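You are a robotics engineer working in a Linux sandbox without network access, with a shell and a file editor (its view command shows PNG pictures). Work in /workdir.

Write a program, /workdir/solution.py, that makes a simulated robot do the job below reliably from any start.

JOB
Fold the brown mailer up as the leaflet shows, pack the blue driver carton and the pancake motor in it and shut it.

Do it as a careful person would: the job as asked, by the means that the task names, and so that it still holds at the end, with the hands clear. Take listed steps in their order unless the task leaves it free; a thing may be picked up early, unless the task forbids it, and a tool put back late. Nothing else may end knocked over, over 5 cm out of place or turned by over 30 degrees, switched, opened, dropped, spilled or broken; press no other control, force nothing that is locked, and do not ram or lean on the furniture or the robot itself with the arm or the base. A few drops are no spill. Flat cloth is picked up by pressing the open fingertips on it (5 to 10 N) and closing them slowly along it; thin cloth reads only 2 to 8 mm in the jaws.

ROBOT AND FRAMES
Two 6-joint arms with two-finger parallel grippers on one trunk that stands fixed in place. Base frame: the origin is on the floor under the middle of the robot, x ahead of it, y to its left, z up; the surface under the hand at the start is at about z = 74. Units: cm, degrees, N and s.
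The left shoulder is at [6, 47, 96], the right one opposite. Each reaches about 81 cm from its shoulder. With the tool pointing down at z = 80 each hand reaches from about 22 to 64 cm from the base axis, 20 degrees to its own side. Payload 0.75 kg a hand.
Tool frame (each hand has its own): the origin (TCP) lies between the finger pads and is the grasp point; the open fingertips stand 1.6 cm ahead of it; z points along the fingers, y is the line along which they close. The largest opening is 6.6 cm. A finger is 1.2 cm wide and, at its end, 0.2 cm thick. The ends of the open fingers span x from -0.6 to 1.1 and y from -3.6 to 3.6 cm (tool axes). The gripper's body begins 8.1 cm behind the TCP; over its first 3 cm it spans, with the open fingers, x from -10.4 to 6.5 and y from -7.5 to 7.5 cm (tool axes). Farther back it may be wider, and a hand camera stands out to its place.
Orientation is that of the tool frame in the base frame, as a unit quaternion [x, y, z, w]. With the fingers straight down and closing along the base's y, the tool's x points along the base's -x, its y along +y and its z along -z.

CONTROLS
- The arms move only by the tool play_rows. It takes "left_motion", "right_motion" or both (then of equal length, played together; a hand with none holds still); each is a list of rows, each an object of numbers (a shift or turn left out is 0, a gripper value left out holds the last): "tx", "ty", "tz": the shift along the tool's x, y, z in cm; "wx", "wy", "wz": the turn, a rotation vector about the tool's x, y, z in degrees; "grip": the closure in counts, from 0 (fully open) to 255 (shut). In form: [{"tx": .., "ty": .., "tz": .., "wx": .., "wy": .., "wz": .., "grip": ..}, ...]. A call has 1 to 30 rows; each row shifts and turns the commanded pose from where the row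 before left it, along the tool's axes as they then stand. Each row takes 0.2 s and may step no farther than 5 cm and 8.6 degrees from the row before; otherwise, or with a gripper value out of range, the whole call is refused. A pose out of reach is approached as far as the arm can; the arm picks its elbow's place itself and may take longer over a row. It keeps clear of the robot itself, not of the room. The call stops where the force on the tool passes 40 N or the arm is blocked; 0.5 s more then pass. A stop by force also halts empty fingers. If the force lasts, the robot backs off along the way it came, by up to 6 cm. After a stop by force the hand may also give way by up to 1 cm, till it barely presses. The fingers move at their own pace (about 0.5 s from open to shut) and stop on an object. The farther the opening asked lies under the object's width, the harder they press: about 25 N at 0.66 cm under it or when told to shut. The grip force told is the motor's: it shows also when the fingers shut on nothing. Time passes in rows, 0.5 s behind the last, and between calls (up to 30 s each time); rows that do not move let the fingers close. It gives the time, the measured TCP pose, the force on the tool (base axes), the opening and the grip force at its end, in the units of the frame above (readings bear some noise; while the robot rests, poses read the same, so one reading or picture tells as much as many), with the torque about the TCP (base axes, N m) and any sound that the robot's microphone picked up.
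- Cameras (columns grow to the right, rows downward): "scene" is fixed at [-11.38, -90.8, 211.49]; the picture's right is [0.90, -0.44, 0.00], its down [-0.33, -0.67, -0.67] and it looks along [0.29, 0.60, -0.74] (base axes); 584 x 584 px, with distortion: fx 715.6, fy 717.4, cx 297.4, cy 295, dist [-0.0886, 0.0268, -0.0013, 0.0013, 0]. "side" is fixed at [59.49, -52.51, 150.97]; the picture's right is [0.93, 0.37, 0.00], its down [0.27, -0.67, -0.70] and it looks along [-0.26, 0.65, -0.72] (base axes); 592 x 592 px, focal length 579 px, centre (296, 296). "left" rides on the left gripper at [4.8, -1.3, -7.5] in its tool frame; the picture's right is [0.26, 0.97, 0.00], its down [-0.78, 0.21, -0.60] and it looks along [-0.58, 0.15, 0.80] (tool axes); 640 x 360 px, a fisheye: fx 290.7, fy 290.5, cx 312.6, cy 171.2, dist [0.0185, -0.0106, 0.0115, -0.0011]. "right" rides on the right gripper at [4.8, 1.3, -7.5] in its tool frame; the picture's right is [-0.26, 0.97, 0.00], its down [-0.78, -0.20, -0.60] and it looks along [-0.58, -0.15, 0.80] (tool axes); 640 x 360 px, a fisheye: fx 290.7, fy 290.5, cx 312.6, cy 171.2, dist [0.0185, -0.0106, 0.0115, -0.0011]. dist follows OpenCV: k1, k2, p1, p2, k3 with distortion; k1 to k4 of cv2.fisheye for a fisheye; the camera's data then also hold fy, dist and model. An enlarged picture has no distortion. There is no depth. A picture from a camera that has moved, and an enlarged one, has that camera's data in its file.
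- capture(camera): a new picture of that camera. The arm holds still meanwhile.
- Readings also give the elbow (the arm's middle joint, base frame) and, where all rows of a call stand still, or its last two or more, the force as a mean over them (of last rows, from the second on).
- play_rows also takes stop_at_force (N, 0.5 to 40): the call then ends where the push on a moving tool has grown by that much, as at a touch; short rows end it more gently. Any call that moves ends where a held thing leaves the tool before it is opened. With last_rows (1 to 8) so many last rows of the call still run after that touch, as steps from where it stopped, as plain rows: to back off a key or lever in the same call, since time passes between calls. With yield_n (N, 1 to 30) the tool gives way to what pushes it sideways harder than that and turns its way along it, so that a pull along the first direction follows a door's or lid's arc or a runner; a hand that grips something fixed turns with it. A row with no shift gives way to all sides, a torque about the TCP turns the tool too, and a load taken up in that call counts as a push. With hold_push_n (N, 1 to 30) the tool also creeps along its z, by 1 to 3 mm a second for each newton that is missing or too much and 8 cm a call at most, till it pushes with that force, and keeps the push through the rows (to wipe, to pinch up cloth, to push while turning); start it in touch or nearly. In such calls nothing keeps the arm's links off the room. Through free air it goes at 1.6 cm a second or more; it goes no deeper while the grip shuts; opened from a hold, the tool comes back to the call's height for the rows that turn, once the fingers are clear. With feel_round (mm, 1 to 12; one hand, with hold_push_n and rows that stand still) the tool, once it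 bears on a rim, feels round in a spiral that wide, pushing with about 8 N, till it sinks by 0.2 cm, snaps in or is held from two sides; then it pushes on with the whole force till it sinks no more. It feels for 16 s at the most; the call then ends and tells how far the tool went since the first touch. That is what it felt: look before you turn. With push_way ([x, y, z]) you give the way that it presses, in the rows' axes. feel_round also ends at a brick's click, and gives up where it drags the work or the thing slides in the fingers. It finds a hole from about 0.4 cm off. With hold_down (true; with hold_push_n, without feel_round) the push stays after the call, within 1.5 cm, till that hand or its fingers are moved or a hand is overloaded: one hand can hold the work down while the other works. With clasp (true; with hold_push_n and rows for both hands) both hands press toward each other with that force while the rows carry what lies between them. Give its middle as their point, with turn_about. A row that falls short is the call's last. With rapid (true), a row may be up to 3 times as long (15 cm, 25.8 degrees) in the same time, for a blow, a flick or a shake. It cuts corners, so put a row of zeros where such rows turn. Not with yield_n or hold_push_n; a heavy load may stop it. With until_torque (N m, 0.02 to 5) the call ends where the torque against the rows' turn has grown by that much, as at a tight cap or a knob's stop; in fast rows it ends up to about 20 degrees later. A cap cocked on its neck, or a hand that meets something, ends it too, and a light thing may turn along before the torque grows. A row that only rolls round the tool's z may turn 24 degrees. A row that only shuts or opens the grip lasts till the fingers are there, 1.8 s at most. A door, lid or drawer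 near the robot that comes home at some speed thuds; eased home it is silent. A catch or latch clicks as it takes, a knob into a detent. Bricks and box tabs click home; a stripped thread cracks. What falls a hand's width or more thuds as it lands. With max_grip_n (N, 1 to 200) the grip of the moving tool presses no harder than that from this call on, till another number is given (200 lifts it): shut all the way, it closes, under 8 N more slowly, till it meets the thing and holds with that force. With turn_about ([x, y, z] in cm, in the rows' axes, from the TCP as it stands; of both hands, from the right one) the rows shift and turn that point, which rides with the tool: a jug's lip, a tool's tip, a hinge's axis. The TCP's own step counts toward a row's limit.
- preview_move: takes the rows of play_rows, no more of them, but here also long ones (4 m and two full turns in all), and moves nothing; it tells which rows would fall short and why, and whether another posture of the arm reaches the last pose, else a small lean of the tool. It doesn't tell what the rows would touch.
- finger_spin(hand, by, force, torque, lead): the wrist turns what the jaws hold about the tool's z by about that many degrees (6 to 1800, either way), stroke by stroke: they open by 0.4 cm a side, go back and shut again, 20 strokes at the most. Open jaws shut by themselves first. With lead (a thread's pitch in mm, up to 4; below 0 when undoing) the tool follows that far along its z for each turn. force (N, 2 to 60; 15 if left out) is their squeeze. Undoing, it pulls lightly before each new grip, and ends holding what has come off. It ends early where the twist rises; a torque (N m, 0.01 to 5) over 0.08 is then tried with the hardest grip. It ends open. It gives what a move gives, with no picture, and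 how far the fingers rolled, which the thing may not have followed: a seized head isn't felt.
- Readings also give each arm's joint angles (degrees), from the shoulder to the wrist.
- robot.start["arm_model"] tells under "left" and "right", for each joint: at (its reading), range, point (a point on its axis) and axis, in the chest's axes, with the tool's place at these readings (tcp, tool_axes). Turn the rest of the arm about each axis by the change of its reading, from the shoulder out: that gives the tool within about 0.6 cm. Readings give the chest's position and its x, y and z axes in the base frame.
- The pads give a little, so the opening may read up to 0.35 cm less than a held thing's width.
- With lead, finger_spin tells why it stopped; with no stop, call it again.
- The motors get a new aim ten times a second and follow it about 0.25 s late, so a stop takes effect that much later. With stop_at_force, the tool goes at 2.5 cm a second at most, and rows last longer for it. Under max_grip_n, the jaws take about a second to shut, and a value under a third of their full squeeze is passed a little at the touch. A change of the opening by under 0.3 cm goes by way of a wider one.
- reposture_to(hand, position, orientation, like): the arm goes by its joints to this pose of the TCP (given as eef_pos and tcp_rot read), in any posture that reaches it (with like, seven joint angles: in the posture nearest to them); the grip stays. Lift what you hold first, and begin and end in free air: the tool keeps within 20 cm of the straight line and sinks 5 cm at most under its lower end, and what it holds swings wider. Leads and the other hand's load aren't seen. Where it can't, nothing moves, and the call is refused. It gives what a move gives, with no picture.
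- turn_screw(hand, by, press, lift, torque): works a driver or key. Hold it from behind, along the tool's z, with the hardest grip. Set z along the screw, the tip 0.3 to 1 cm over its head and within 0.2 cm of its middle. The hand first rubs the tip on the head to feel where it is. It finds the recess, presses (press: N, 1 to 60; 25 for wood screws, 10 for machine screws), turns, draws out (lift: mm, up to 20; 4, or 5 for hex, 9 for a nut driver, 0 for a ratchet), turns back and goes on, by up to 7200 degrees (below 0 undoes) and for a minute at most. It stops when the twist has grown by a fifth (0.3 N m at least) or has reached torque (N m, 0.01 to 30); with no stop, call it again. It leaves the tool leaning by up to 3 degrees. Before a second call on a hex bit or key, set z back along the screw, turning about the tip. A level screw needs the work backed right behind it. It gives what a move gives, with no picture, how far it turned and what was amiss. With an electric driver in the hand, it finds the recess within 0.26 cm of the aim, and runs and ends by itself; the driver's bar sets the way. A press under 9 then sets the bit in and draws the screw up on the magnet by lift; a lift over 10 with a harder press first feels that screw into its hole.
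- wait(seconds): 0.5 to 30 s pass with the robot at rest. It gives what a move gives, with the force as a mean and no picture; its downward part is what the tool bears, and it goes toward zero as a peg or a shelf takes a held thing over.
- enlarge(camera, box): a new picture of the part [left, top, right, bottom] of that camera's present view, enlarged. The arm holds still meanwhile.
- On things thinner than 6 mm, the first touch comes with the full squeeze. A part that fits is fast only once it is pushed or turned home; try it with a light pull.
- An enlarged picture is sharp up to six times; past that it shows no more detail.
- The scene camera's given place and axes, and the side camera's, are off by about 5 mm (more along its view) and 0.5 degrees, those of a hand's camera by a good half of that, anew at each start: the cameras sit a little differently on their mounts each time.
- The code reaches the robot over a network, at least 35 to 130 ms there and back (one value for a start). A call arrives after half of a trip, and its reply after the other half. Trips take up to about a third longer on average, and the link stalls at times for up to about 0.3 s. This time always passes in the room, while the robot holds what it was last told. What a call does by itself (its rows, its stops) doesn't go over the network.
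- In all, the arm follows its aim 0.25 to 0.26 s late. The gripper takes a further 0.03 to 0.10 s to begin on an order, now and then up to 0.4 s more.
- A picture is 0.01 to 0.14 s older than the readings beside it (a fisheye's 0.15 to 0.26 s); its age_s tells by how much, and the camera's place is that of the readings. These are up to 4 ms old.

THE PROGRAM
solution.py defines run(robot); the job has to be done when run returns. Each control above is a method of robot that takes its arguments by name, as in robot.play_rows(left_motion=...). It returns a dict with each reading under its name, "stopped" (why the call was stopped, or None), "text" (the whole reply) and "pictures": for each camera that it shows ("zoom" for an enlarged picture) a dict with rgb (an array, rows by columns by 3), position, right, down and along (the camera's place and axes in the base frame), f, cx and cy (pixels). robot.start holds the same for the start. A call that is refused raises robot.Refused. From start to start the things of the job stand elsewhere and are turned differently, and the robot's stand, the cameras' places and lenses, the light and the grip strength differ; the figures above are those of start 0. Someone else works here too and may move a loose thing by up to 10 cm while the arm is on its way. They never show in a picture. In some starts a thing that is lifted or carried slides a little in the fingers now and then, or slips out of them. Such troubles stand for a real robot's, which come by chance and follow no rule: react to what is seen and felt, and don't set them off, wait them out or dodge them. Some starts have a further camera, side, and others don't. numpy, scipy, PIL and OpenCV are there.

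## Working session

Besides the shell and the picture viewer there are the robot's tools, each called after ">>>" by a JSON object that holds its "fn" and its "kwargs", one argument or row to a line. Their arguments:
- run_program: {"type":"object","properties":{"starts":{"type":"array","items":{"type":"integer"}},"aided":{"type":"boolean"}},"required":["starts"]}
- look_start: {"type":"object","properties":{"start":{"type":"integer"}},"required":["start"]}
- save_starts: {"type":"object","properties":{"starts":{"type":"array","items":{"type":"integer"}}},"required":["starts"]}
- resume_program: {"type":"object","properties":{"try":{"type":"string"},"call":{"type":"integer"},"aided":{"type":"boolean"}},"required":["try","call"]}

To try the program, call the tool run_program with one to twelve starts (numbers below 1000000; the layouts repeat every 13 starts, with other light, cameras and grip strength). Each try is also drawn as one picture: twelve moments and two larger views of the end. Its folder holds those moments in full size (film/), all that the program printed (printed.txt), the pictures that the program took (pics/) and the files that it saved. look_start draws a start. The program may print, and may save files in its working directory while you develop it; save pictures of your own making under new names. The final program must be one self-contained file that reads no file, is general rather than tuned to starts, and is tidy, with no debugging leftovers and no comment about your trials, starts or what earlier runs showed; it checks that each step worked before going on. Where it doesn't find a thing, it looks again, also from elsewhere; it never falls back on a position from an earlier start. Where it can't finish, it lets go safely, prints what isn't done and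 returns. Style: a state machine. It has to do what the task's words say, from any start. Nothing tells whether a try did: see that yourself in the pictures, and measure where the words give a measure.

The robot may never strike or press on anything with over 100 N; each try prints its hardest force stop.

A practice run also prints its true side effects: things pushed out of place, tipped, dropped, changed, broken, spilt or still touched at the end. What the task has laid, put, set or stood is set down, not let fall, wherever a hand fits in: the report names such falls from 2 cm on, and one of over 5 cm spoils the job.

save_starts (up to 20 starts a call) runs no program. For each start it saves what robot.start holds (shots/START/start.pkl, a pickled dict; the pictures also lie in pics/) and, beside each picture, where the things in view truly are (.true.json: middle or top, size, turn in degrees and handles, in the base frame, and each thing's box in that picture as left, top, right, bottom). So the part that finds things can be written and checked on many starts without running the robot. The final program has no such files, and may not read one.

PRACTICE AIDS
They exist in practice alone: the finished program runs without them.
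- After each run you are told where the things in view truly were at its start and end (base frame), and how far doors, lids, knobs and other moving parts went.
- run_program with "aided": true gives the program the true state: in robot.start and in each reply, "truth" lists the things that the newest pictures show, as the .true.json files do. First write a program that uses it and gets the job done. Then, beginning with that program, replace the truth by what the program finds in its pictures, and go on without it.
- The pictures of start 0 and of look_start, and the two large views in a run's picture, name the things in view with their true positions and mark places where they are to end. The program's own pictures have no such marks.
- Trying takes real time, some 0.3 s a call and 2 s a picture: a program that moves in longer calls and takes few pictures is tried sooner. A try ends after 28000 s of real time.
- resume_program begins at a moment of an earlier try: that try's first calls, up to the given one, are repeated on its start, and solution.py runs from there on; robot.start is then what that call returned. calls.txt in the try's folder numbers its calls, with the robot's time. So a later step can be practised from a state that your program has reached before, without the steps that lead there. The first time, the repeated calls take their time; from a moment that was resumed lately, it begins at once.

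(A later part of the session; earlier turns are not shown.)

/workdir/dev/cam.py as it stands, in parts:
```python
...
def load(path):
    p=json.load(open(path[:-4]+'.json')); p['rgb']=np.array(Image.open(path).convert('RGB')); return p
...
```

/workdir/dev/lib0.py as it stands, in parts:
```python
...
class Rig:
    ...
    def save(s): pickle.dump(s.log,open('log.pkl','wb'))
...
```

>>> {"fn": "run_program", "kwargs": {
  "starts": [5]
}}

```text
start 5: the program ran to its end; ended at 32 s after 29 calls; force stops 2, the hardest at 46 N; side effects: none; picture: runs/003_start5/film.png
truly, at the start (base frame, cm): brown mailer middle [35.7, 7.8, 74.1], turned -67.0 degrees; blue driver carton middle [40.0, 30.7, 74.9], turned 13.0 degrees; brown mailer inside top [36.1, 8.0, 74.3], turned -67.0 degrees; pancake motor middle [46.7, -20.7, 74.9], turned -82.0 degrees; brown mailer right front ear middle [32.1, -6.8, 74.1], turned to -0.0 degrees (shut 90.0, open 0.0); brown mailer right outer wall middle [40.7, -4.2, 74.1], turned to -0.0 degrees (shut 90.0, open 0.0); brown mailer right wall top middle [42.0, -7.4, 74.1], turned to 0.0 degrees (shut 90.0, open 0.0); brown mailer right inner wall middle [43.3, -10.6, 74.1], turned to 0.0 degrees (shut 90.0, open 0.0); brown mailer front wall middle [27.4, 4.4, 74.1], turned to 0.0 degrees (shut 90.0, open 0.0); brown mailer left back ear middle [39.3, 22.5, 74.1], turned to 0.0 degrees (shut 90.0, open 0.0); brown mailer left outer wall middle [30.7, 19.9, 74.1], turned to -0.0 degrees (shut 90.0, open 0.0); brown mailer left wall top middle [29.4, 23.1, 74.1], turned to 0.0 degrees (shut 90.0, open 0.0); brown mailer right back ear middle [48.6, 0.1, 74.1], turned to 0.0 degrees (shut 90.0, open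 0.0); brown mailer left inner wall middle [28.1, 26.2, 74.1], turned to 0.0 degrees (shut 90.0, open 0.0); brown mailer left lid wing middle [48.1, 24.9, 74.1], turned to 0.0 degrees (shut 90.0, open 0.0); brown mailer left front ear middle [22.8, 15.6, 74.1], turned to -0.0 degrees (shut 90.0, open 0.0)
truly, at the end (base frame, cm): brown mailer middle [35.7, 7.8, 74.1], turned -67.0 degrees; blue driver carton middle [40.0, 30.7, 74.9], turned 13.0 degrees; brown mailer inside top [36.1, 8.0, 74.3], turned -67.0 degrees; pancake motor middle [46.7, -20.7, 74.9], turned -82.0 degrees; brown mailer right front ear middle [32.1, -6.8, 74.1], turned to -0.0 degrees (shut 90.0, open 0.0); brown mailer right inner wall middle [43.3, -10.6, 74.1], turned to 0.0 degrees (shut 90.0, open 0.0); brown mailer left lid wing middle [48.1, 24.9, 74.1], turned to 0.0 degrees (shut 90.0, open 0.0); brown mailer right wall top middle [42.0, -7.4, 74.1], turned to 0.0 degrees (shut 90.0, open 0.0); brown mailer right outer wall middle [40.7, -4.2, 74.1], turned to -0.0 degrees (shut 90.0, open 0.0); brown mailer left back ear middle [39.3, 22.5, 74.1], turned to 0.0 degrees (shut 90.0, open 0.0); brown mailer tuck flap middle [60.2, 18.0, 74.1], turned to -0.0 degrees (shut 90.0, open 0.0); brown mailer left inner wall middle [28.1, 26.2, 74.1], turned to 0.0 degrees (shut 90.0, open 0.0); brown mailer lid middle [52.3, 14.7, 74.1], turned to -0.0 degrees (shut 90.0, open 0.0); brown mailer front wall middle [27.4, 4.4, 74.1], turned to 0.0 degrees (shut 90.0, open 0.0); brown mailer right back ear middle [48.6, 0.1, 74.1], turned to 0.0 degrees (shut 90.0, open 0.0); brown mailer left wall top middle [29.4, 23.1, 74.1], turned to 0.0 degrees (shut 90.0, open 0.0)
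truly, parts that move: brown mailer right front ear turns from 90 (shut) to 0 (open) degrees: -0 at the start, -0 to -0 on the way, -0 at the end; brown mailer right outer wall turns from 90 (shut) to 0 (open) degrees: -0 at the start, -0 to -0 on the way, -0 at the end; brown mailer right wall top turns from 90 (shut) to 0 (open) degrees: 0 at the start, 0 to 0 on the way, 0 at the end; brown mailer right inner wall turns from 90 (shut) to 0 (open) degrees: 0 at the start, 0 to 0 on the way, 0 at the end; brown mailer front wall turns from 90 (shut) to 0 (open) degrees: 0 at the start, 0 to 0 on the way, 0 at the end; brown mailer left back ear turns from 90 (shut) to 0 (open) degrees: 0 at the start, 0 to 0 on the way, 0 at the end; brown mailer left outer wall turns from 90 (shut) to 0 (open) degrees: -0 at the start, -0 to -0 on the way, -0 at the end; brown mailer left wall top turns from 90 (shut) to 0 (open) degrees: 0 at the start, 0 to 0 on the way, 0 at the end
e=[ 0.13 -0.07  0.17] er=[-0.1 -0.1  0.1] F=[ 1.6 -1.1  1.6] g=6.6 | r p=[ 35.   -20.72  85.26] e=[0.   0.28 0.26] er=[ 0.5 -0.1 -0.1] F=[2.9 2.5 1.1] g=6.58
[17] go t=21.5 | l p=[49.9  41.64 78.1 ] e=[-0.1  -0.36  0.1 ] er=[-0.2 -0.1  0.1] F=[-7.7  1.5  1.6] g=0.0 | r p=[ 32.4  -21.63  78.63] e=[0.4  0.37 0.63] er=[ 0.8 -0.6  0. ] F=[1.5 1.1 3.1] g=6.58
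[18] down 77 t=22.7 | l p=[50.02 41.63 77.23] e=[ 0.02 -0.37  0.23] er=[-0.2 -0.   0. ] F=[-4.1  0.7  3.4] g=0.0 | r p=[ 32.37 -21.62  77.55] e=[0.37 0.38 0.55] er=[ 0.8 -0.5 -0.1] F=[2.3 0.6 4.2] g=6.58
[19] down 76.5 t=23.9 | l p=[49.98 41.63 76.65] e=[-0.02 -0.37  0.15] er=[-0.2  0.1 -0.1] F=[-3.   0.   3.1] g=0.0 | r p=[ 32.32 -21.65  76.99] e=[0.32 0.35 0.49] er=[ 0.6 -0.3 -0.1] F=[1.5 0.6 3.8] g=6.58
[20] down 76 t=25.1 | l p=[50.02 41.63 76.27] e=[ 0.02 -0.37  0.27] er=[-0.2 -0.  -0.1] F=[-3.8  0.2  2.7] g=0.0 | r p=[ 32.34 -21.61  76.54] e=[0.34 0.39 0.54] er=[ 0.7 -0.5 -0.1] F=[1.2 1.7 4.2] g=6.58
[21] down 75.5 t=26.3 | l p=[50.02 41.64 75.8 ] e=[ 0.02 -0.36  0.3 ] er=[-0.2 -0.  -0.1] F=[-3.1  0.3  2.6] g=0.0 | r p=[ 32.31 -21.63  76.  ] e=[0.31 0.37 0.5 ] er=[ 0.7 -0.5 -0.1] F=[1.4 0.8 4. ] g=6.58
[22] down 75 t=27.4 | l p=[50.09 41.63 75.57] e=[ 0.09 -0.37  0.57] er=[-0.2 -0.2 -0.1] F=[-3.7  0.   9.1] g=0.0 | r p=[ 32.3  -21.64  75.51] e=[0.3  0.36 0.51] er=[ 0.7 -0.5 -0.1] F=[-0.6  0.2  5.3] g=6.57
[23] down 74.5 t=28.6 | l p=[50.13 41.64 75.54] e=[ 0.13 -0.36  1.04] er=[-0.3 -0.3 -0.1] F=[-11.3   1.   19.4] g=0.0 | r p=[ 32.35 -21.57  75.49] e=[0.35 0.43 0.99] er=[ 0.9 -0.6  0.2] F=[-3.8 -5.6 19.4] g=6.47
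[24] down 74 t=29.8 | l p=[50.19 41.64 75.53] e=[ 0.19 -0.36  1.53] er=[-0.3 -0.3 -0.1] F=[-13.1   1.   29.7] g=0.0 | r p=[ 32.39 -21.56  75.47] e=[0.39 0.44 1.47] er=[ 1.  -0.7  0.3] F=[-7.3 -7.6 33.5] g=6.46
STOP stopped in row 3 (right hand): the force on the tool passed its limit at 44 N (the readings are from after the stop); the commanded pose is now the measured one
[25] down 73.5 t=30.8 | l p=[50.14 41.62 75.56] e=[0. 0. 0.] er=[0. 0. 0.] F=[-1.8 -0.5  5.1] g=0.0 | r p=[ 32.34 -21.58  75.51] e=[0. 0. 0.] er=[0. 0. 0.] F=[-1.  -1.3  8.5] g=6.46
STOP stopped in row 3 (right hand): the force on the tool passed its limit at 46 N (the readings are from after the stop); the commanded pose is now the measured one
[26] down 73 t=31.9 | l p=[50.1  41.63 75.57] e=[0. 0. 0.] er=[0. 0. 0.] F=[-2.2 -0.3  5.2] g=0.0 | r p=[ 32.38 -21.59  75.52] e=[0. 0. 0.] er=[0. 0. 0.] F=[-0.9 -1.2  7.6] g=6.49
```

```bash
cd /workdir; head -17 runs/003_start5/printed.txt; ls runs/003_start5 runs/003_start5/pics; python3 -c "
from PIL import Image
import glob
f=sorted(glob.glob('runs/003_start5/pics/*.png'))[-3:]
W=Image.new('RGB',(584+640,720))
W.paste(Image.open(f[0]),(0,0));W.paste(Image.open(f[1]),(584,0));W.paste(Image.open(f[2]),(584,360));W.save('pics/a.png')"
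```

```text
[0] start t=0.0 | l p=[ 35.17  22.54 104.91] e=[0. 0. 0.] er=[0. 0. 0.] F=[ 1.3  0.4 -0.5] g=6.6 | r p=[ 34.49  -7.28 101.29] e=[0. 0. 0.] er=[0. 0. 0.] F=[-0.6  0.2  0. ] g=6.58
[1] zero t=0.8 | l p=[ 35.17  22.55 104.9 ] e=[ 0.    0.01 -0.01] er=[ 0.1 -0.  -0. ] F=[ 1.6 -0.6  0.5] g=6.6 | r p=[ 34.46  -7.31 101.29] e=[-0.03 -0.03  0.  ] er=[-0.1  0.1 -0. ] F=[-4.8 -6.9 -3.9] g=6.58
[2] zero t=1.6 | l p=[ 35.17  22.55 104.9 ] e=[ 0.    0.01 -0.01] er=[ 0.1 -0.  -0. ] F=[ 1.1 -0.7  0.7] g=6.6 | r p=[ 34.46  -7.31 101.3 ] e=[-0.03 -0.03  0.01] er=[-0.1  0.1 -0. ] F=[-4.6 -6.2 -3.7] g=6.58
[3] zero t=2.4 | l p=[ 35.17  22.55 104.9 ] e=[ 0.    0.01 -0.01] er=[ 0.1 -0.  -0. ] F=[ 1.9 -1.3  0.2] g=6.6 | r p=[ 34.46  -7.3  101.31] e=[-0.03 -0.02  0.02] er=[-0.1  0.1 -0. ] F=[-5.  -6.9 -2.9] g=6.58
[4] go t=4.7 | l p=[44.81 29.97 95.42] e=[-0.19 -0.03  0.42] er=[-0.1  0.1 -0.2] F=[-2.5  1.   1.3] g=6.6 | r p=[ 45.12 -30.06  94.44] e=[ 0.12 -0.06 -0.56] er=[ 0.2  0.7 -0.3] F=[8.8 2.8 1.4] g=6.58
[5] go t=6.1 | l p=[45.21 29.86 85.48] e=[ 0.21 -0.14  0.48] er=[-0.2 -0.2 -0.3] F=[ 1.1 -0.4  3. ] g=6.6 | r p=[ 45.29 -30.02  85.46] e=[ 0.29 -0.02  0.46] er=[ 0.7 -0.3 -0.3] F=[1.5 0.  2.8] g=6.58
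[6] go t=7.5 | l p=[44.72 30.11 94.03] e=[-0.28  0.11 -0.97] er=[ 0.3  1.3 -0.1] F=[ 1.8 -0.7 -4. ] g=6.6 | r p=[ 44.79 -30.1   93.96] e=[-0.21 -0.1  -1.04] er=[ 0.1  1.4 -0.2] F=[ 0.4 -0.7 -5.3] g=6.58
[7] go t=9.1 | l p=[35.1  19.95 89.87] e=[ 0.1  -0.05 -0.13] er=[0.1 0.3 0. ] F=[ 4.2 -3.6 -0.2] g=6.6 | r p=[ 34.91 -20.05  89.7 ] e=[-0.09 -0.05 -0.3 ] er=[ 0.   0.5 -0. ] F=[ 6.   5.9 -1.3] g=6.58
[8] go t=10.5 | l p=[35.03 10.06 85.12] e=[0.03 0.06 0.12] er=[-0.1 -0.1  0.1] F=[-5.3  6.8 -0.3] g=6.6 | r p=[ 34.93 -10.02  85.16] e=[-0.07 -0.02  0.16] er=[0.3 0.  0. ] F=[-5.8 -7.7  0. ] g=6.58
[9] go t=11.9 | l p=[35.13 19.97 84.56] e=[ 0.13 -0.03 -0.44] er=[0.6 0.6 0.2] F=[ 6.7 -6.3 -2.5] g=6.6 | r p=[ 35.02 -19.68  84.62] e=[ 0.02  0.32 -0.38] er=[-0.3  0.5 -0.3] F=[ 6.9  6.4 -2.4] g=6.58
[10] go t=12.6 | l p=[34.99 20.42 84.48] e=[-0.01 -0.08 -0.52] er=[0.6 0.6 0. ] F=[ 6.8 -5.9 -2.8] g=6.6 | r p=[ 34.89 -20.23  84.64] e=[-0.11  0.27 -0.36] er=[-0.3  0.6 -0.1] F=[ 7.1  7.2 -2.6] g=6.58
[11] go t=13.4 | l p=[34.95 20.94 84.5 ] e=[-0.05 -0.06 -0.5 ] er=[0.6 0.6 0.1] F=[ 7.5 -7.3 -2.9] g=6.6 | r p=[ 34.92 -20.79  84.65] e=[-0.08  0.21 -0.35] er=[-0.2  0.5 -0.1] F=[ 6.5  5.9 -2.7] g=6.58
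[12] go t=14.2 | l p=[34.92 20.98 84.92] e=[-0.08 -0.02 -0.58] er=[0.5 0.5 0.1] F=[ 3.4 -2.6 -4.6] g=6.6 | r p=[ 34.89 -20.84  84.99] e=[-0.11  0.16 -0.51] er=[-0.2  0.5 -0.1] F=[ 3.7  2.5 -5. ] g=6.58
[13] go t=15.0 | l p=[34.78 21.11 85.18] e=[-0.22  0.11 -0.82] er=[0.7 0.7 0. ] F=[ 1.1 -1.  -4.7] g=6.6 | r p=[ 34.72 -20.94  85.33] e=[-0.28  0.06 -0.67] er=[-0.3  0.7 -0.1] F=[ 1.3  1.1 -5.7] g=6.58
[14] go t=15.8 | l p=[34.96 21.07 85.18] e=[-0.04  0.07 -0.32] er=[0.5 0.6 0. ] F=[ 2.7 -2.3 -2.1] g=6.6 | r p=[ 34.83 -20.85  85.35] e=[-0.17  0.15 -0.15] er=[-0.1  0.3 -0.1] F=[ 2.5  3.3 -0.4] g=6.58
[15] go t=16.6 | l p=[35.15 20.9  85.2 ] e=[ 0.15 -0.1   0.2 ] er=[-0.1 -0.2  0. ] F=[ 2.  -2.4  2.2] g=6.6 | r p=[ 35.02 -20.69  85.3 ] e=[0.02 0.31 0.3 ] er=[ 0.5 -0.2 -0.1] F=[2.6 3.2 2.1] g=6.58
[16] wait t=19.1 | l p=[35.13 20.93 85.17] e=[ 0.13 -0.07  0.17] er=[-0.1 -0.1  0.1] F=[ 1.6 -1.1  1.6] g=6.6 | r p=[ 35.   -20.72  85.26] e=[0.   0.28 0.26] er=[ 0.5 -0.1 -0.1] F=[2.9 2.5 1.1] g=6.58
runs/003_start5:
calls.txt
film
film.png
log.pkl
pics
printed.txt
solution.py

runs/003_start5/pics:
000_left.json
000_left.png
000_right.json
000_right.png
000_scene.json
000_scene.png
000_side.json
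000_side.png
032_scene.json
032_scene.png
033_left.json
033_left.png
034_right.json
034_right.png
```

View /workdir/pics/a.png

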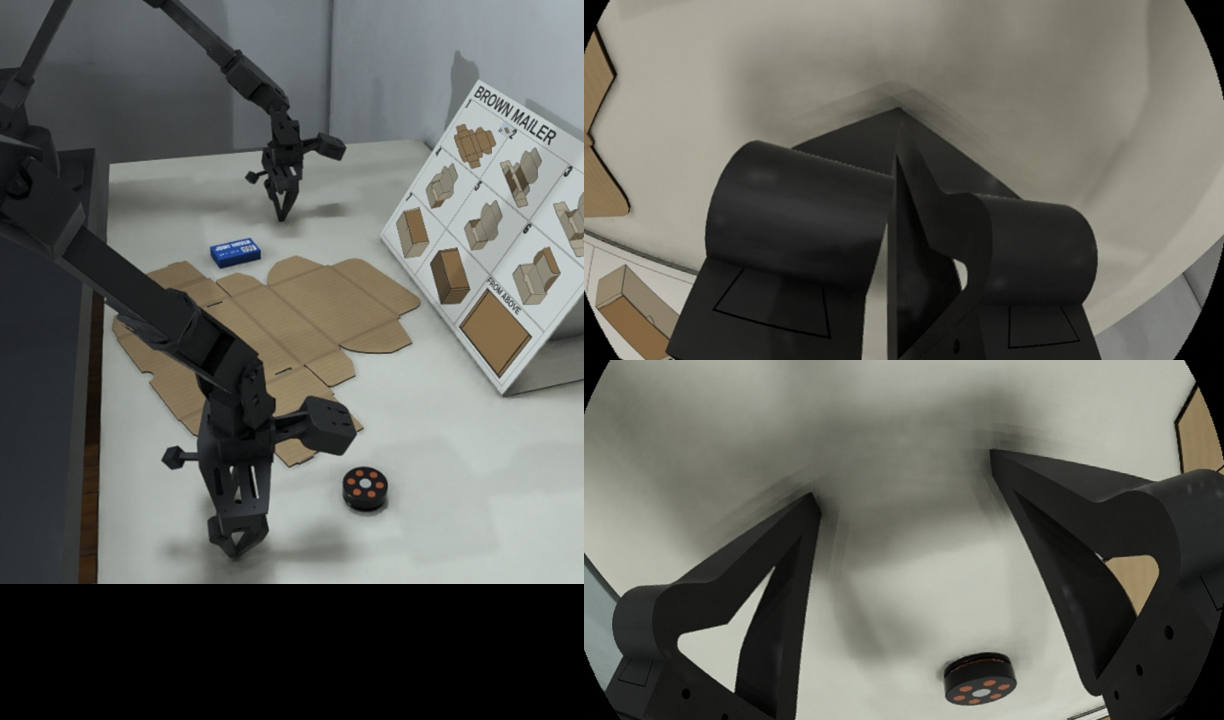

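```bash
cd /workdir; cat > dev/kin.py <<'E'
SH={'left':np.array([6.,47.,96.]),'right':np.array([6.,-47.,96.])}
L1,L2,L3,KINK=30.594,30.0,20.0,11.31
def Rz(a): a=np.radians(a); c,s=np.cos(a),np.sin(a); return np.array([[c,-s,0],[s,c,0],[0,0,1.]])
def Ry(a): a=np.radians(a); c,s=np.cos(a),np.sin(a); return np.array([[c,0,s],[0,1.,0],[-s,0,c]])
def Rx(a): a=np.radians(a); c,s=np.cos(a),np.sin(a); return np.array([[1.,0,0],[0,c,-s],[0,s,c]])
def fk(h,q):
    m=-1 if h=='left' else 1
    A=Rz(m*q[0]); B=A@Ry(q[1]+q[2])
    W=SH[h]+A@Ry(q[1]+KINK)@[0,0,L1]+B@[0,0,L2]
    R=B@Rz(m*q[3])@Ry(q[4])@Rz(m*q[5])
    return W+L3*R[:,2],R
def ik(h,p,R,near=None):
    m=-1 if h=='left' else 1
    W=p-L3*R[:,2]-SH[h]; az=np.degrees(np.arctan2(W[1],W[0])); r=np.hypot(W[0],W[1]); d=np.linalg.norm(W)
    c=(d*d-L1*L1-L2*L2)/(2*L1*L2)
    e=np.arccos(np.clip(c,-1,1)); s=np.arctan2(r,W[2])-np.arctan2(L2*np.sin(e),L1+L2*np.cos(e))
    q1=np.degrees(s)-KINK; q2=np.degrees(e)+KINK
    M=(Rz(az)@Ry(q1+q2)).T@R
    b=np.degrees(np.arccos(np.clip(M[2,2],-1,1))); a=np.degrees(np.arctan2(M[1,2],M[0,2])); g=np.degrees(np.arctan2(M[2,1],-M[2,0]))
    S=[np.array([m*az,q1,q2,m*a,b,m*g]),np.array([m*az,q1,q2,m*(a+180),-b,m*(g+180)])]
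    ref=np.array([0,0,0,0,90,0.]) if near is None else near
    for q in S: q[[3,5]]=(q[[3,5]]-ref[[3,5]]+180)%360-180+ref[[3,5]]
    return min(S,key=lambda q:abs(q[3]-ref[3])+(0 if near is None else abs(q[5]-ref[5])))
def reach(h,p,R): return np.linalg.norm(p-L3*R[:,2]-SH[h])
E
cat dev/lib0.py dev/kin.py > dev/L.py; python3 -c "
import sys; sys.path.insert(0,'dev')
from L import *
log=pickle.load(open('runs/003_start5/log.pkl','rb'))
for h in ('left','right'):
  pq=None
  for e in log[:23]:
    r=e['r']
    q=np.array(r[h+'_joint angles'])[[0,1,3,4,5,6]]
    p,R=np.array(r[h+'_eef_pos']),Rot.from_quat(r[h+'_tcp_rot']).as_matrix()
    qm=ik(h,p,R,q); qc=ik(h,*e['cmd'][h],q)
    if pq is None: pq=qc
    print(h[0],q,'ikerr',np.abs(qm-q).max().round(2),'dq',(qc-pq).round(1),'err',(qm-qc).round(2)); pq=qc
"
```

```text
l [40.   4.7 86.4  0.  89.9 39.8] ikerr 0.15 dq [0. 0. 0. 0. 0. 0.] err [0. 0. 0. 0. 0. 0.]
l [40.   4.7 86.4  0.  89.9 39.8] ikerr 0.12 dq [0. 0. 0. 0. 0. 0.] err [ 0.03  0.04 -0.03 -0.09  0.06  0.04]
l [40.   4.7 86.4  0.  89.9 39.8] ikerr 0.12 dq [0. 0. 0. 0. 0. 0.] err [ 0.03  0.04 -0.03 -0.09  0.06  0.04]
l [40.   4.7 86.4  0.  89.9 39.8] ikerr 0.12 dq [0. 0. 0. 0. 0. 0.] err [ 0.03  0.04 -0.03 -0.09  0.06  0.04]
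l [23.7 14.9 90.6  0.1 74.5 23.4] ikerr 0.08 dq [-16.4  10.8   4.3  -0.1 -16.  -16.3] err [ 0.07 -0.48 -0.13  0.16  0.67 -0.2 ]
l [23.5 23.1 98.8  0.2 58.  23. ] ikerr 0.2 dq [  0.    7.8   8.8   0.  -16.6  -0. ] err [ 0.   -0.25 -0.66  0.14  0.61 -0.41]
l [23.5 16.3 91.5  0.2 73.6 23.3] ikerr 0.14 dq [ 0.  -7.8 -8.8  0.  16.6  0. ] err [-0.07  0.81  0.74  0.19 -0.26 -0.24]
l [ 42.8  14.3 103.    0.2  63.   42.6] ikerr 0.16 dq [ 19.4  -1.6  12.7   0.  -11.1  19.4] err [-0.12  0.48 -0.44  0.17  0.29 -0.2 ]
l [51.8 30.4 87.   0.  62.6 51.8] ikerr 0.19 dq [  9.   16.7 -16.5  -0.   -0.2   9. ] err [-0.07 -0.25  0.19 -0.02 -0.1   0.06]
l [ 42.8  19.9 106.3   0.   54.7  43. ] ikerr 0.18 dq [ -9.  -11.8  20.1   0.   -8.3  -9. ] err [-0.08  1.09 -0.75 -0.03  0.47  0.17]
l [ 42.5  19.3 107.3   0.   54.2  42.5] ikerr 0.11 dq [-0.5 -0.5  0.8  0.  -0.3 -0.5] err [ 0.11  1.08 -0.53 -0.04  0.26  0.14]
l [ 42.   18.7 108.2   0.   53.9  42. ] ikerr 0.16 dq [-0.5 -0.5  0.8  0.  -0.3 -0.5] err [ 0.14  1.   -0.43 -0.05  0.24  0.28]
l [ 42.   18.1 108.3   0.   54.4  42. ] ikerr 0.14 dq [ 0.  -0.6 -0.3  0.   0.8  0. ] err [ 0.12  0.92 -0.1  -0.04 -0.17  0.26]
l [ 42.   17.7 108.3   0.   55.1  42. ] ikerr 0.15 dq [ 0.  -0.5 -0.3  0.   0.8  0. ] err [ 0.12  1.05  0.25 -0.06 -0.33  0.16]
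l [ 41.8  17.7 108.2   0.   54.7  41.8] ikerr 0.15 dq [ 0.   0.5  0.3  0.  -0.8 -0. ] err [-0.06  0.63 -0.25  0.05  0.35 -0.09]
l [ 41.8  17.7 108.2   0.   53.9  41.8] ikerr 0.22 dq [ 0.   0.6  0.3  0.  -0.8  0. ] err [-0.   -0.08 -0.34 -0.08  0.18  0.05]
l [ 41.8  17.7 108.3   0.   53.9  41.8] ikerr 0.16 dq [0. 0. 0. 0. 0. 0.] err [-0.06 -0.06 -0.31  0.01  0.21  0.05]
l [ 6.9 33.5 97.4  0.3 49.1  6.7] ikerr 0.17 dq [-35.4  16.  -11.5  -0.   -4.6 -35.4] err [ 0.38 -0.27  0.28  0.28 -0.15  0.31]
l [ 6.9 34.8 97.1  0.3 48.1  6.6] ikerr 0.13 dq [ 0.   1.2  0.1  0.  -1.3 -0. ] err [ 0.37 -0.21 -0.16  0.31  0.35  0.17]
l [ 6.9 35.5 97.1  0.3 47.5  6.5] ikerr 0.14 dq [ 0.   0.6  0.   0.  -0.7  0. ] err [ 0.37 -0.12 -0.15  0.33  0.36  0.03]
l [ 6.9 36.  97.1  0.3 46.9  6.5] ikerr 0.15 dq [ 0.   0.6  0.   0.  -0.7 -0. ] err [ 0.37 -0.27 -0.15  0.31  0.4   0.04]
l [ 6.9 36.7 97.1  0.3 46.3  6.5] ikerr 0.2 dq [ 0.   0.7 -0.   0.  -0.6  0. ] err [ 0.36 -0.32 -0.14  0.32  0.43  0.02]
l [ 6.8 36.9 97.1  0.3 45.8  6.4] ikerr 0.18 dq [ 0.   0.7 -0.   0.  -0.6  0. ] err [ 0.37 -0.69 -0.1   0.28  0.53  0.06]
r [54.4 27.8 59.4  0.  93.8 54.1] ikerr 0.14 dq [0. 0. 0. 0. 0. 0.] err [0. 0. 0. 0. 0. 0.]
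r [54.4 27.8 59.4  0.  94.  54.1] ikerr 0.11 dq [0. 0. 0. 0. 0. 0.] err [-0.    0.03 -0.06  0.03  0.18 -0.  ]
r [54.4 27.8 59.3  0.  94.  54.1] ikerr 0.11 dq [0. 0. 0. 0. 0. 0.] err [-0.    0.04 -0.08  0.03  0.2  -0.  ]
r [54.4 27.8 59.3  0.  94.  54.1] ikerr 0.09 dq [0. 0. 0. 0. 0. 0.] err [ 0.    0.06 -0.13  0.03  0.23  0.01]
r [23.2 16.2 90.6  0.5 73.7 23.4] ikerr 0.12 dq [-30.8 -12.3  31.3   0.1 -19.9 -30.6] err [-0.36  0.81 -0.08  0.5  -0.19 -0.17]
r [23.1 22.9 99.1  0.7 57.4 23.2] ikerr 0.13 dq [  0.    7.8   8.8   0.  -16.6  -0. ] err [-0.41 -0.38 -0.4   0.59  0.19 -0.38]
r [23.2 16.5 91.3  0.7 73.6 23.1] ikerr 0.22 dq [ 0.  -7.8 -8.8  0.  16.6 -0. ] err [-0.32  0.93  0.71  0.68 -0.42 -0.29]
r [ 42.8  14.2 103.6   0.5  62.7  42.5] ikerr 0.19 dq [ 19.4  -1.6  12.7  -0.  -11.1  19.4] err [-0.12  0.29  0.22  0.35 -0.17 -0.28]
r [51.9 30.2 87.2  0.3 62.4 51.7] ikerr 0.14 dq [  9.   16.7 -16.5  -0.   -0.2   9. ] err [-0.04 -0.4   0.37  0.24 -0.24 -0.15]
r [ 43.2  19.8 106.1   0.2  54.7  43.3] ikerr 0.24 dq [ -9.  -11.8  20.1   0.   -8.3  -9. ] err [ 0.28  1.08 -0.87  0.08  0.36  0.58]
r [ 42.7  19.1 107.3   0.2  54.3  42.6] ikerr 0.16 dq [-0.5 -0.5  0.8  0.  -0.3 -0.5] err [ 0.33  0.9  -0.62  0.17  0.37  0.34]
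r [ 42.1  18.5 108.2   0.3  53.9  42. ] ikerr 0.13 dq [-0.5 -0.5  0.8 -0.  -0.3 -0.5] err [ 0.24  0.78 -0.43  0.17  0.14  0.25]
r [ 42.1  18.  108.2   0.3  54.3  42. ] ikerr 0.13 dq [ 0.  -0.6 -0.3  0.   0.8  0. ] err [ 0.21  0.87 -0.19  0.17 -0.18  0.23]
r [ 42.1  17.5 108.2   0.3  55.2  42. ] ikerr 0.18 dq [ 0.  -0.5 -0.3  0.   0.8  0. ] err [ 0.24  0.87  0.19  0.25 -0.32  0.2 ]
r [ 42.1  17.5 108.2   0.3  54.8  42. ] ikerr 0.16 dq [ 0.   0.5  0.3  0.  -0.8  0. ] err [ 0.26  0.3  -0.13  0.18  0.16  0.27]
r [ 42.1  17.5 108.3   0.3  53.9  42. ] ikerr 0.17 dq [ 0.   0.6  0.3  0.  -0.8  0. ] err [ 0.22 -0.25 -0.31  0.23  0.08  0.2 ]
r [ 42.1  17.5 108.4   0.3  53.8  42. ] ikerr 0.12 dq [0. 0. 0. 0. 0. 0.] err [ 0.17 -0.21 -0.27  0.33  0.09  0.09]
r [ 43.8  22.3 117.4   0.3  39.4  43.5] ikerr 0.14 dq [  2.    5.3   9.4   0.  -14.6   2. ] err [-0.12 -0.69 -0.58  0.29  0.3  -0.34]
r [ 43.8  23.9 117.6   0.3  37.6  43.6] ikerr 0.13 dq [ 0.   1.5  0.1  0.  -1.6 -0. ] err [-0.12 -0.58 -0.57  0.43  0.26 -0.34]
r [ 43.8  24.8 117.6   0.3  36.9  43.6] ikerr 0.11 dq [ 0.   0.8  0.   0.  -0.8  0. ] err [-0.05 -0.47 -0.61  0.29  0.43 -0.16]
r [ 43.8  25.5 117.6   0.3  36.   43.6] ikerr 0.12 dq [ 0.   0.8  0.   0.  -0.8  0. ] err [-0.03 -0.58 -0.56  0.3   0.33 -0.15]
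r [ 43.9  26.3 117.7   0.4  35.2  43.6] ikerr 0.13 dq [ 0.   0.8 -0.   0.  -0.8  0. ] err [-0.02 -0.57 -0.46  0.31  0.22 -0.15]
r [ 43.9  27.1 117.7   0.4  34.4  43.6] ikerr 0.13 dq [ 0.   0.8 -0.   0.  -0.8  0. ] err [-0.02 -0.61 -0.41  0.31  0.21 -0.16]
```

```bash
cd /workdir; cat > dev/lib1.py <<'E'
import numpy as np, pickle, time, cv2
from scipy.spatial.transform import Rotation as Rot
np.set_printoptions(precision=2,suppress=True,linewidth=200)
def unit(v):
    v=np.asarray(v,float); return v/np.linalg.norm(v)
def frame(z,y):
    z=unit(z); y=np.asarray(y,float); y=unit(y-z*(y@z)); return np.column_stack([np.cross(y,z),y,z])
def rv(v): return Rot.from_rotvec(np.radians(v)).as_matrix()
def rotvec(R): return np.degrees(Rot.from_matrix(R).as_rotvec())
DOWN=frame([0,0,-1],[0,1,0])
A=lambda *a: np.array(a,float)
HS=('left','right')
def project(p, P):
    P=np.asarray(P,float); d=P-np.asarray(p['position'])
    x=d@np.asarray(p['right']); y=d@np.asarray(p['down']); z=d@np.asarray(p['along'])
    m=p.get('model')
    if m=='fisheye':
        r=np.hypot(x,y)+1e-12; th=np.arctan2(r,z); k=p['dist']; t2=th*th
        td=th*(1+t2*(k[0]+t2*(k[1]+t2*(k[2]+t2*k[3]))))
        a=x/r*td; b=y/r*td
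    else:
        a=x/z; b=y/z
        if m=='radial':
            k1,k2,p1,p2,k3=p['dist']; r2=a*a+b*b; g=1+r2*(k1+r2*(k2+r2*k3))
            a,b=a*g+2*p1*a*b+p2*(r2+2*a*a), b*g+p1*(r2+2*b*b)+2*p2*a*b
    return np.stack([p['f']*a+p['cx'], p.get('fy',p['f'])*b+p['cy']],-1)
SHORT={'front wall':'F','back wall':'B','lid':'lid','tuck flap':'tuck'}
for s_ in HS:
    for a_,b_ in (('front ear','fe'),('back ear','be'),('outer wall','o'),('wall top','t'),('inner wall','i'),('lid wing','w')): SHORT[s_+' '+a_]=s_[0].upper()+b_
class Rig:
    BIAS=A(0,.3,-.1,.1,.05,0); LAG=A(.22,.65,.55,.25,.33,.22)
    def __init__(s,robot):
        s.robot=robot; s.log=[]; s.r=robot.start; s.T={}; s.n=0
        s.cmd={h:s.meas(h) for h in HS}; s.des=dict(s.cmd); s.s={h:np.zeros(6) for h in HS}
        s.cams={c:{k:v for k,v in p.items() if k!='rgb'} for c,p in robot.start['pictures'].items()}
        s.note(robot.start,'start')
    def meas(s,h): return np.array(s.r[h+'_eef_pos']),Rot.from_quat(s.r[h+'_tcp_rot']).as_matrix()
    def q(s,h): return np.array(s.r[h+'_joint angles'])[[0,1,3,4,5,6]]
    def note(s,r,kind):
        if 'left_eef_pos' in r: s.r=r
        s.fresh={t['name'].replace('brown mailer ',''):t for t in r.get('truth',[])}
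        s.T.update(s.fresh)
        s.log.append(dict(kind=kind,r={k:v for k,v in r.items() if k!='pictures'},cmd=dict(s.cmd),des=dict(s.des)))
    def call(s,name,**k):
        r=getattr(s.robot,name)(**k); s.n+=1; s.note(r,name)
        for l in r['text'].split('\n'):
            if 'sound' in l or 'click' in l or 'thud' in l: print('   SOUND',l)
        return r
    def save(s): pickle.dump(s.log,open('log.pkl','wb'))
    def zoom(s,cam,P,half):
        c=s.cams[cam]; u,v=project(c,P); k=half*c['f']/np.linalg.norm(P-c['position'])
        return s.call('enlarge',camera=cam,box=[int(max(0,u-k)),int(max(0,v-k)),int(min(583,u+k)),int(min(583,v+k))])
    def go(s,left=None,right=None,v=3.0,w=6.0,still=0,**opt):
        P={h:p for h,p in(('left',left),('right',right)) if p}
        P={h:(p if isinstance(p,list) else [p]) for h,p in P.items()}
        cur={h:s.des[h] for h in P}; seq={h:[] for h in P}
        for i in range(max(len(p) for p in P.values())):
            tg={h:P[h][min(i,len(P[h])-1)] for h in P}
            n=max(1,*[int(np.ceil(max(np.linalg.norm(tg[h][0]-cur[h][0])/v,np.linalg.norm(rotvec(cur[h][1].T@tg[h][1]))/w))) for h in P])
            for h in P:
                p0,R0=cur[h]; p1,R1=np.asarray(tg[h][0],float),tg[h][1]; d=rotvec(R0.T@R1)
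                for k in range(1,n+1): seq[h].append((p0+(p1-p0)*k/n,R0@rv(d*k/n),tg[h][2] if len(tg[h])>2 else None))
                cur[h]=(p1,R1)
        for h in P: seq[h]+=[seq[h][-1]]*still
        N=len(next(iter(seq.values())))
        for a in range(0,N,30):
            k={}
            for h in P:
                rows=[]; p0,R0=s.cmd[h]; q0=ik(h,*s.des[h],s.q(h))
                for p,R,g in seq[h][a:a+30]:
                    s.des[h]=(p,R); q=ik(h,p,R,q0)
                    if reach(h,p,R)>60.3 or q[1]>69 or abs(q[3])>172 or abs(q[5])>172 or not -103<q[4]<124: print('LIMIT',h,p,q.round(),reach(h,p,R).round(1))
                    s.s[h]=np.clip(s.s[h]+(q-q0)/.1,-1,1); q0=q
                    p,R=fk(h,q-s.BIAS+s.LAG*s.s[h])
                    t=R0.T@(p-p0); d=rotvec(R0.T@R)
                    row=dict(zip(('tx','ty','tz','wx','wy','wz'),map(float,[*t,*d])))
                    if g is not None: row['grip']=int(g)
                    rows.append(row); p0,R0=p,R
                s.cmd[h]=(p0,R0); k[h+'_motion']=rows
            r=s.call('play_rows',**k,**opt)
            if r['stopped']:
                print('STOP',r['stopped'])
                for h in P: s.cmd[h]=s.des[h]=s.meas(h)
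                break
        return r
    def angles(s):
        m=s.T.get('brown mailer')
        if not m: return ''
        return f"box {m['centre']} {m['yaw']+90} tilt {m['tilt']} "+' '.join(f"{SHORT[n]}={t['now']:.0f}" for n,t in sorted(s.fresh.items()) if 'now' in t and abs(t['now'])>=.5)
    def show(s,tag,hs=HS):
        out=f'[{s.n}] {tag}'
        for h in hs:
            p,R=s.meas(h); c,C=s.des[h]
            out+=f' | {h[0]} e={p-c} F={np.array(s.r[h+"_wrist_force"]).round()} g={s.r[h+"_finger_gap"]}'
        print(out,'|',s.angles())
    def box(s):
        m=s.T['brown mailer']; return A(*m['centre'][:2],74.),Rz(m['yaw']+90)
def at(P,R,tip,*g): return (np.asarray(P,float)-R@tip,R,*g)
TIP=A(.25,0,1.6)
E
cat > dev/e2.py <<'E'
def run(robot):
    g=Rig(robot); c,B=g.box(); W=lambda *p: c+B@A(*p)
    Rr=B@Rx(15)@DOWN
    print(Rr)
    a=np.radians(35)
    Rl=B@frame([0,-np.cos(a),-np.sin(a)],[0,1,0]); tip=A(.25,3.5,1.6)
    g.go(left=at(W(0,26,8),Rl,tip,0),right=at(W(0,-3,6),Rr,TIP,255)); g.show('above'); print(g.q('left'))
    g.go(left=at(W(0,25.5,1),Rl,tip,0),right=at(W(0,-3,1),Rr,TIP,255)); g.show('near')
    g.go(left=at(W(0,25.5,-.0),Rl,tip,0),right=at(W(0,-3,-.3),Rr,TIP,255),v=.5); g.show('down')
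    g.go(left=at(W(0,25.5,-.3),Rl,tip,0),v=.5); g.show('down')
    g.zoom('scene',W(0,23,2),8)
    for v in (24,23,22.5,22,21,20):
        g.go(left=at(W(0,v,-.3),Rl,tip,0),v=.3); g.show(f'in {v}')
    g.zoom('scene',W(0,23,2),8);g.zoom('side',W(0,23,2),8); g.call('capture',camera='left');g.call('capture',camera='scene')
    for v,z in ((20,.3),(19.5,1),(18,2)):
        g.go(left=at(W(0,v,z),Rl,tip,0),v=.3); g.show(f'up {v}')
    g.zoom('scene',W(0,23,2),8)
    g.save()
E
cat > dev/b.sh <<'E'
#!/bin/bash
cd /workdir; cat dev/lib1.py dev/kin.py "$@" > solution.py
E
chmod +x dev/b.sh; dev/b.sh dev/e2.py
cat > dev/m.py <<'E'
import sys,glob
from PIL import Image, ImageDraw
run=sorted(glob.glob('/workdir/runs/*'))[-1] if sys.argv[1]=='-' else glob.glob(f'/workdir/runs/{sys.argv[1]}*')[0]
fs=[f for f in sorted(glob.glob(run+'/pics/*.png')) if not f.split('/')[-1].startswith('000')]
if len(sys.argv)>2 and sys.argv[2]!='-': fs=eval('fs['+sys.argv[2]+']')
S=int(sys.argv[3]) if len(sys.argv)>3 else 400
C=min(len(fs),max(1,1600//S)); W=Image.new('RGB',(C*S,((len(fs)-1)//C+1)*S))
for i,f in enumerate(fs):
    im=Image.open(f).convert('RGB'); im.thumbnail((S,S)); ImageDraw.Draw(im).text((3,3),f.split('/')[-1][:-4],fill=(255,0,0)); W.paste(im,((i%C)*S,(i//C)*S))
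W.save('/workdir/pics/a.png'); print(run,len(fs))
E
```

```text
(no output)
```

>>> {"fn": "run_program", "kwargs": {
  "starts": [6],
  "aided": true
}}

```text
start 6: the program ran to its end; ended at 24 s after 19 calls; force stops 6, the hardest at 49 N; side effects: none; picture: runs/004_start6/film.png
truly, at the start (base frame, cm): brown mailer middle [31.0, 6.8, 74.1], turned -86.0 degrees; blue driver carton middle [45.3, 41.7, 74.9], turned -26.0 degrees; brown mailer inside top [31.4, 6.8, 74.3], turned -86.0 degrees; pancake motor middle [29.5, -22.6, 74.9], turned -91.0 degrees; brown mailer left back ear middle [39.0, 19.5, 74.1], turned to 0.0 degrees (shut 90.0, open 0.0); brown mailer left inner wall middle [29.5, 26.6, 74.1], turned to 0.0 degrees (shut 90.0, open 0.0); brown mailer left wall top middle [29.8, 23.2, 74.1], turned to 0.0 degrees (shut 90.0, open 0.0); brown mailer left outer wall middle [30.0, 19.7, 74.1], turned to -0.0 degrees (shut 90.0, open 0.0); brown mailer right outer wall middle [32.0, -6.2, 74.1], turned to -0.0 degrees (shut 90.0, open 0.0); brown mailer left lid wing middle [48.1, 19.1, 74.1], turned to 0.0 degrees (shut 90.0, open 0.0); brown mailer right back ear middle [40.8, -4.6, 74.1], turned to 0.0 degrees (shut 90.0, open 0.0); brown mailer right wall top middle [32.3, -9.7, 74.1], turned to 0.0 degrees (shut 90.0, open 0.0); brown mailer right inner wall middle [32.5, -13.1, 74.1], turned to 0.0 degrees (shut 90.0, open 0.0); brown mailer right front ear middle [23.0, -6.0, 74.1], turned to -0.0 degrees (shut 90.0, open 0.0); brown mailer back wall middle [40.0, 7.5, 74.1], turned to -0.0 degrees (shut 90.0, open 0.0); brown mailer left front ear middle [21.2, 18.2, 74.1], turned to -0.0 degrees (shut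 90.0, open 0.0)
truly, at the end (base frame, cm): brown mailer middle [31.5, 4.2, 74.2], turned -83.0 degrees; blue driver carton middle [45.3, 41.7, 74.9], turned -26.0 degrees; brown mailer inside top [31.9, 4.3, 74.3], turned -83.0 degrees; pancake motor middle [29.5, -22.6, 74.9], turned -91.0 degrees; brown mailer left inner wall middle [29.1, 24.0, 74.2], turned to -0.0 degrees (shut 90.0, open 0.0); brown mailer left wall top middle [29.5, 20.6, 74.2], turned to 0.0 degrees (shut 90.0, open 0.0); brown mailer front wall middle [22.5, 3.1, 74.2], turned to 0.0 degrees (shut 90.0, open 0.0); brown mailer left outer wall middle [30.0, 17.1, 74.2], turned to 0.0 degrees (shut 90.0, open 0.0); brown mailer back wall middle [40.5, 5.3, 74.1], turned to 0.0 degrees (shut 90.0, open 0.0); brown mailer left back ear middle [38.9, 17.3, 74.2], turned to 0.0 degrees (shut 90.0, open 0.0); brown mailer right outer wall middle [33.0, -8.7, 74.1], turned to -0.0 degrees (shut 90.0, open 0.0); brown mailer left front ear middle [21.2, 15.2, 74.2], turned to 0.0 degrees (shut 90.0, open 0.0); brown mailer right front ear middle [24.1, -8.9, 74.2], turned to 0.0 degrees (shut 90.0, open 0.0); brown mailer right back ear middle [41.8, -6.8, 74.2], turned to 0.0 degrees (shut 90.0, open 0.0); brown mailer right wall top middle [33.4, -12.2, 74.1], turned to 0.0 degrees (shut 90.0, open 0.0); brown mailer lid middle [49.3, 6.3, 74.2], turned to 0.0 degrees (shut 90.0, open 0.0)
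truly, parts that move: brown mailer left back ear turns from 90 (shut) to 0 (open) degrees: 0 at the start, 0 to 0 on the way, 0 at the end; brown mailer left inner wall turns from 90 (shut) to 0 (open) degrees: 0 at the start, 0 to 0 on the way, -0 at the end; brown mailer left wall top turns from 90 (shut) to 0 (open) degrees: 0 at the start, 0 to 0 on the way, 0 at the end; brown mailer left outer wall turns from 90 (shut) to 0 (open) degrees: -0 at the start, -0 to -0 on the way, 0 at the end; brown mailer right outer wall turns from 90 (shut) to 0 (open) degrees: -0 at the start, -0 to -0 on the way, -0 at the end; brown mailer left lid wing turns from 90 (shut) to 0 (open) degrees: 0 at the start, 0 to 0 on the way, 0 at the end; brown mailer right back ear turns from 90 (shut) to 0 (open) degrees: 0 at the start, 0 to 0 on the way, 0 at the end; brown mailer right wall top turns from 90 (shut) to 0 (open) degrees: 0 at the start, 0 to 0 on the way, 0 at the end
.27  0.2 ] F=[-4.  2. 13.] g=6.54 | r e=[-0.14 -0.03  0.  ] F=[-3. -4.  3.] g=0.01 | box [31.0, 6.8, 74.1] 4.0 tilt 0 
[4] down | l e=[ 0.32 -0.2   0.48] F=[-8.  6. 21.] g=6.43 | r e=[-0.13  0.08  0.02] F=[-2. -4.  4.] g=0.01 | box [31.0, 6.8, 74.1] 4.0 tilt 0 
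STOP stopped in row 5 (left hand): the force on the tool passed its limit at 45 N (the readings are from after the stop); the commanded pose is now the measured one
[6] in 24 | l e=[0. 0. 0.] F=[-1. -2.  2.] g=6.56 | r e=[-0.13  0.08  0.  ] F=[ 0. -1. -0.] g=0.01 | box [31.0, 6.8, 74.1] 4.0 tilt 0 
STOP stopped in row 7 (left hand): the force on the tool passed its limit at 49 N (the readings are from after the stop); the commanded pose is now the measured one
[7] in 23 | l e=[0. 0. 0.] F=[ 0. -2.  1.] g=6.56 | r e=[-0.14  0.08  0.  ] F=[-0. -0.  0.] g=0.01 | box [31.0, 6.8, 74.1] 4.0 tilt 0 
STOP stopped in row 6 (left hand): the force on the tool passed its limit at 46 N (the readings are from after the stop); the commanded pose is now the measured one
[8] in 22.5 | l e=[0. 0. 0.] F=[-1. -1.  2.] g=6.55 | r e=[-0.14  0.09  0.  ] F=[ 1. -0. -0.] g=0.01 | box [31.0, 6.8, 74.1] 4.0 tilt 0 
STOP stopped in row 7 (left hand): the force on the tool passed its limit at 43 N (the readings are from after the stop); the commanded pose is now the measured one
[9] in 22 | l e=[0. 0. 0.] F=[-0. -2.  1.] g=6.56 | r e=[-0.15  0.09  0.  ] F=[-1. -1.  0.] g=0.01 | box [31.0, 6.8, 74.1] 4.0 tilt 0 
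STOP stopped in row 8 (left hand): the force on the tool passed its limit at 42 N (the readings are from after the stop); the commanded pose is now the measured one
[10] in 21 | l e=[0. 0. 0.] F=[-1.  0.  2.] g=6.55 | r e=[-0.15  0.09  0.  ] F=[-0. -0. -1.] g=0.01 | box [31.0, 6.8, 74.1] 4.0 tilt 0 
STOP stopped in row 8 (left hand): the force on the tool passed its limit at 40 N (the readings are from after the stop); the commanded pose is now the measured one
[11] in 20 | l e=[0. 0. 0.] F=[-0. -0.  1.] g=6.56 | r e=[-0.16  0.1   0.01] F=[-0. -1. -0.] g=0.01 | box [31.0, 6.8, 74.1] 4.0 tilt 0 
[16] up 20 | l e=[0.26 0.07 0.15] F=[-3.  2. -2.] g=6.56 | r e=[-0.16  0.11  0.01] F=[ 0. -1.  0.] g=0.01 | box [31.5, 4.2, 74.1] 7.0 tilt 0 
[17] up 19.5 | l e=[ 0.12  0.04 -0.03] F=[ 5. -0. -7.] g=6.57 | r e=[-0.16  0.11  0.01] F=[-0. -0. -1.] g=0.01 | box [31.5, 4.2, 74.2] 7.0 tilt 0 
[18] up 18 | l e=[-0.    0.08 -0.09] F=[-2.  1. -7.] g=6.57 | r e=[-0.16  0.11  0.01] F=[ 1. -1. -0.] g=0.01 | box [31.5, 4.2, 74.2] 7.0 tilt 0
```

```bash
cd /workdir; python3 dev/m.py -; head -12 $(ls -d runs/* | tail -1)/printed.txt
```

```text
/workdir/runs/004_start6 6
[[-1.   -0.07 -0.02]
 [-0.07  0.96  0.26]
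 [ 0.    0.26 -0.97]]
[1] above | l e=[-0.13 -0.23  0.11] F=[ 1. -0.  2.] g=6.59 | r e=[-0.01 -0.07  0.11] F=[2. 1. 4.] g=0.01 | box [31.0, 6.8, 74.1] 4.0 tilt 0 
[ -3.1   8.5 147.9  75.   58.2 -61.7]
[2] near | l e=[ 0.3  -0.29  0.13] F=[-5.  0.  4.] g=6.59 | r e=[-0.01 -0.02  0.08] F=[1. 0. 3.] g=0.01 | box [31.0, 6.8, 74.1] 4.0 tilt 0 
[3] down | l e=[ 0.3  -0.27  0.2 ] F=[-4.  2. 13.] g=6.54 | r e=[-0.14 -0.03  0.  ] F=[-3. -4.  3.] g=0.01 | box [31.0, 6.8, 74.1] 4.0 tilt 0 
[4] down | l e=[ 0.32 -0.2   0.48] F=[-8.  6. 21.] g=6.43 | r e=[-0.13  0.08  0.02] F=[-2. -4.  4.] g=0.01 | box [31.0, 6.8, 74.1] 4.0 tilt 0 
STOP stopped in row 5 (left hand): the force on the tool passed its limit at 45 N (the readings are from after the stop); the commanded pose is now the measured one
[6] in 24 | l e=[0. 0. 0.] F=[-1. -2.  2.] g=6.56 | r e=[-0.13  0.08  0.  ] F=[ 0. -1. -0.] g=0.01 | box [31.0, 6.8, 74.1] 4.0 tilt 0 
STOP stopped in row 7 (left hand): the force on the tool passed its limit at 49 N (the readings are from after the stop); the commanded pose is now the measured one
[7] in 23 | l e=[0. 0. 0.] F=[ 0. -2.  1.] g=6.56 | r e=[-0.14  0.08  0.  ] F=[-0. -0.  0.] g=0.01 | box [31.0, 6.8, 74.1] 4.0 tilt 0 
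```

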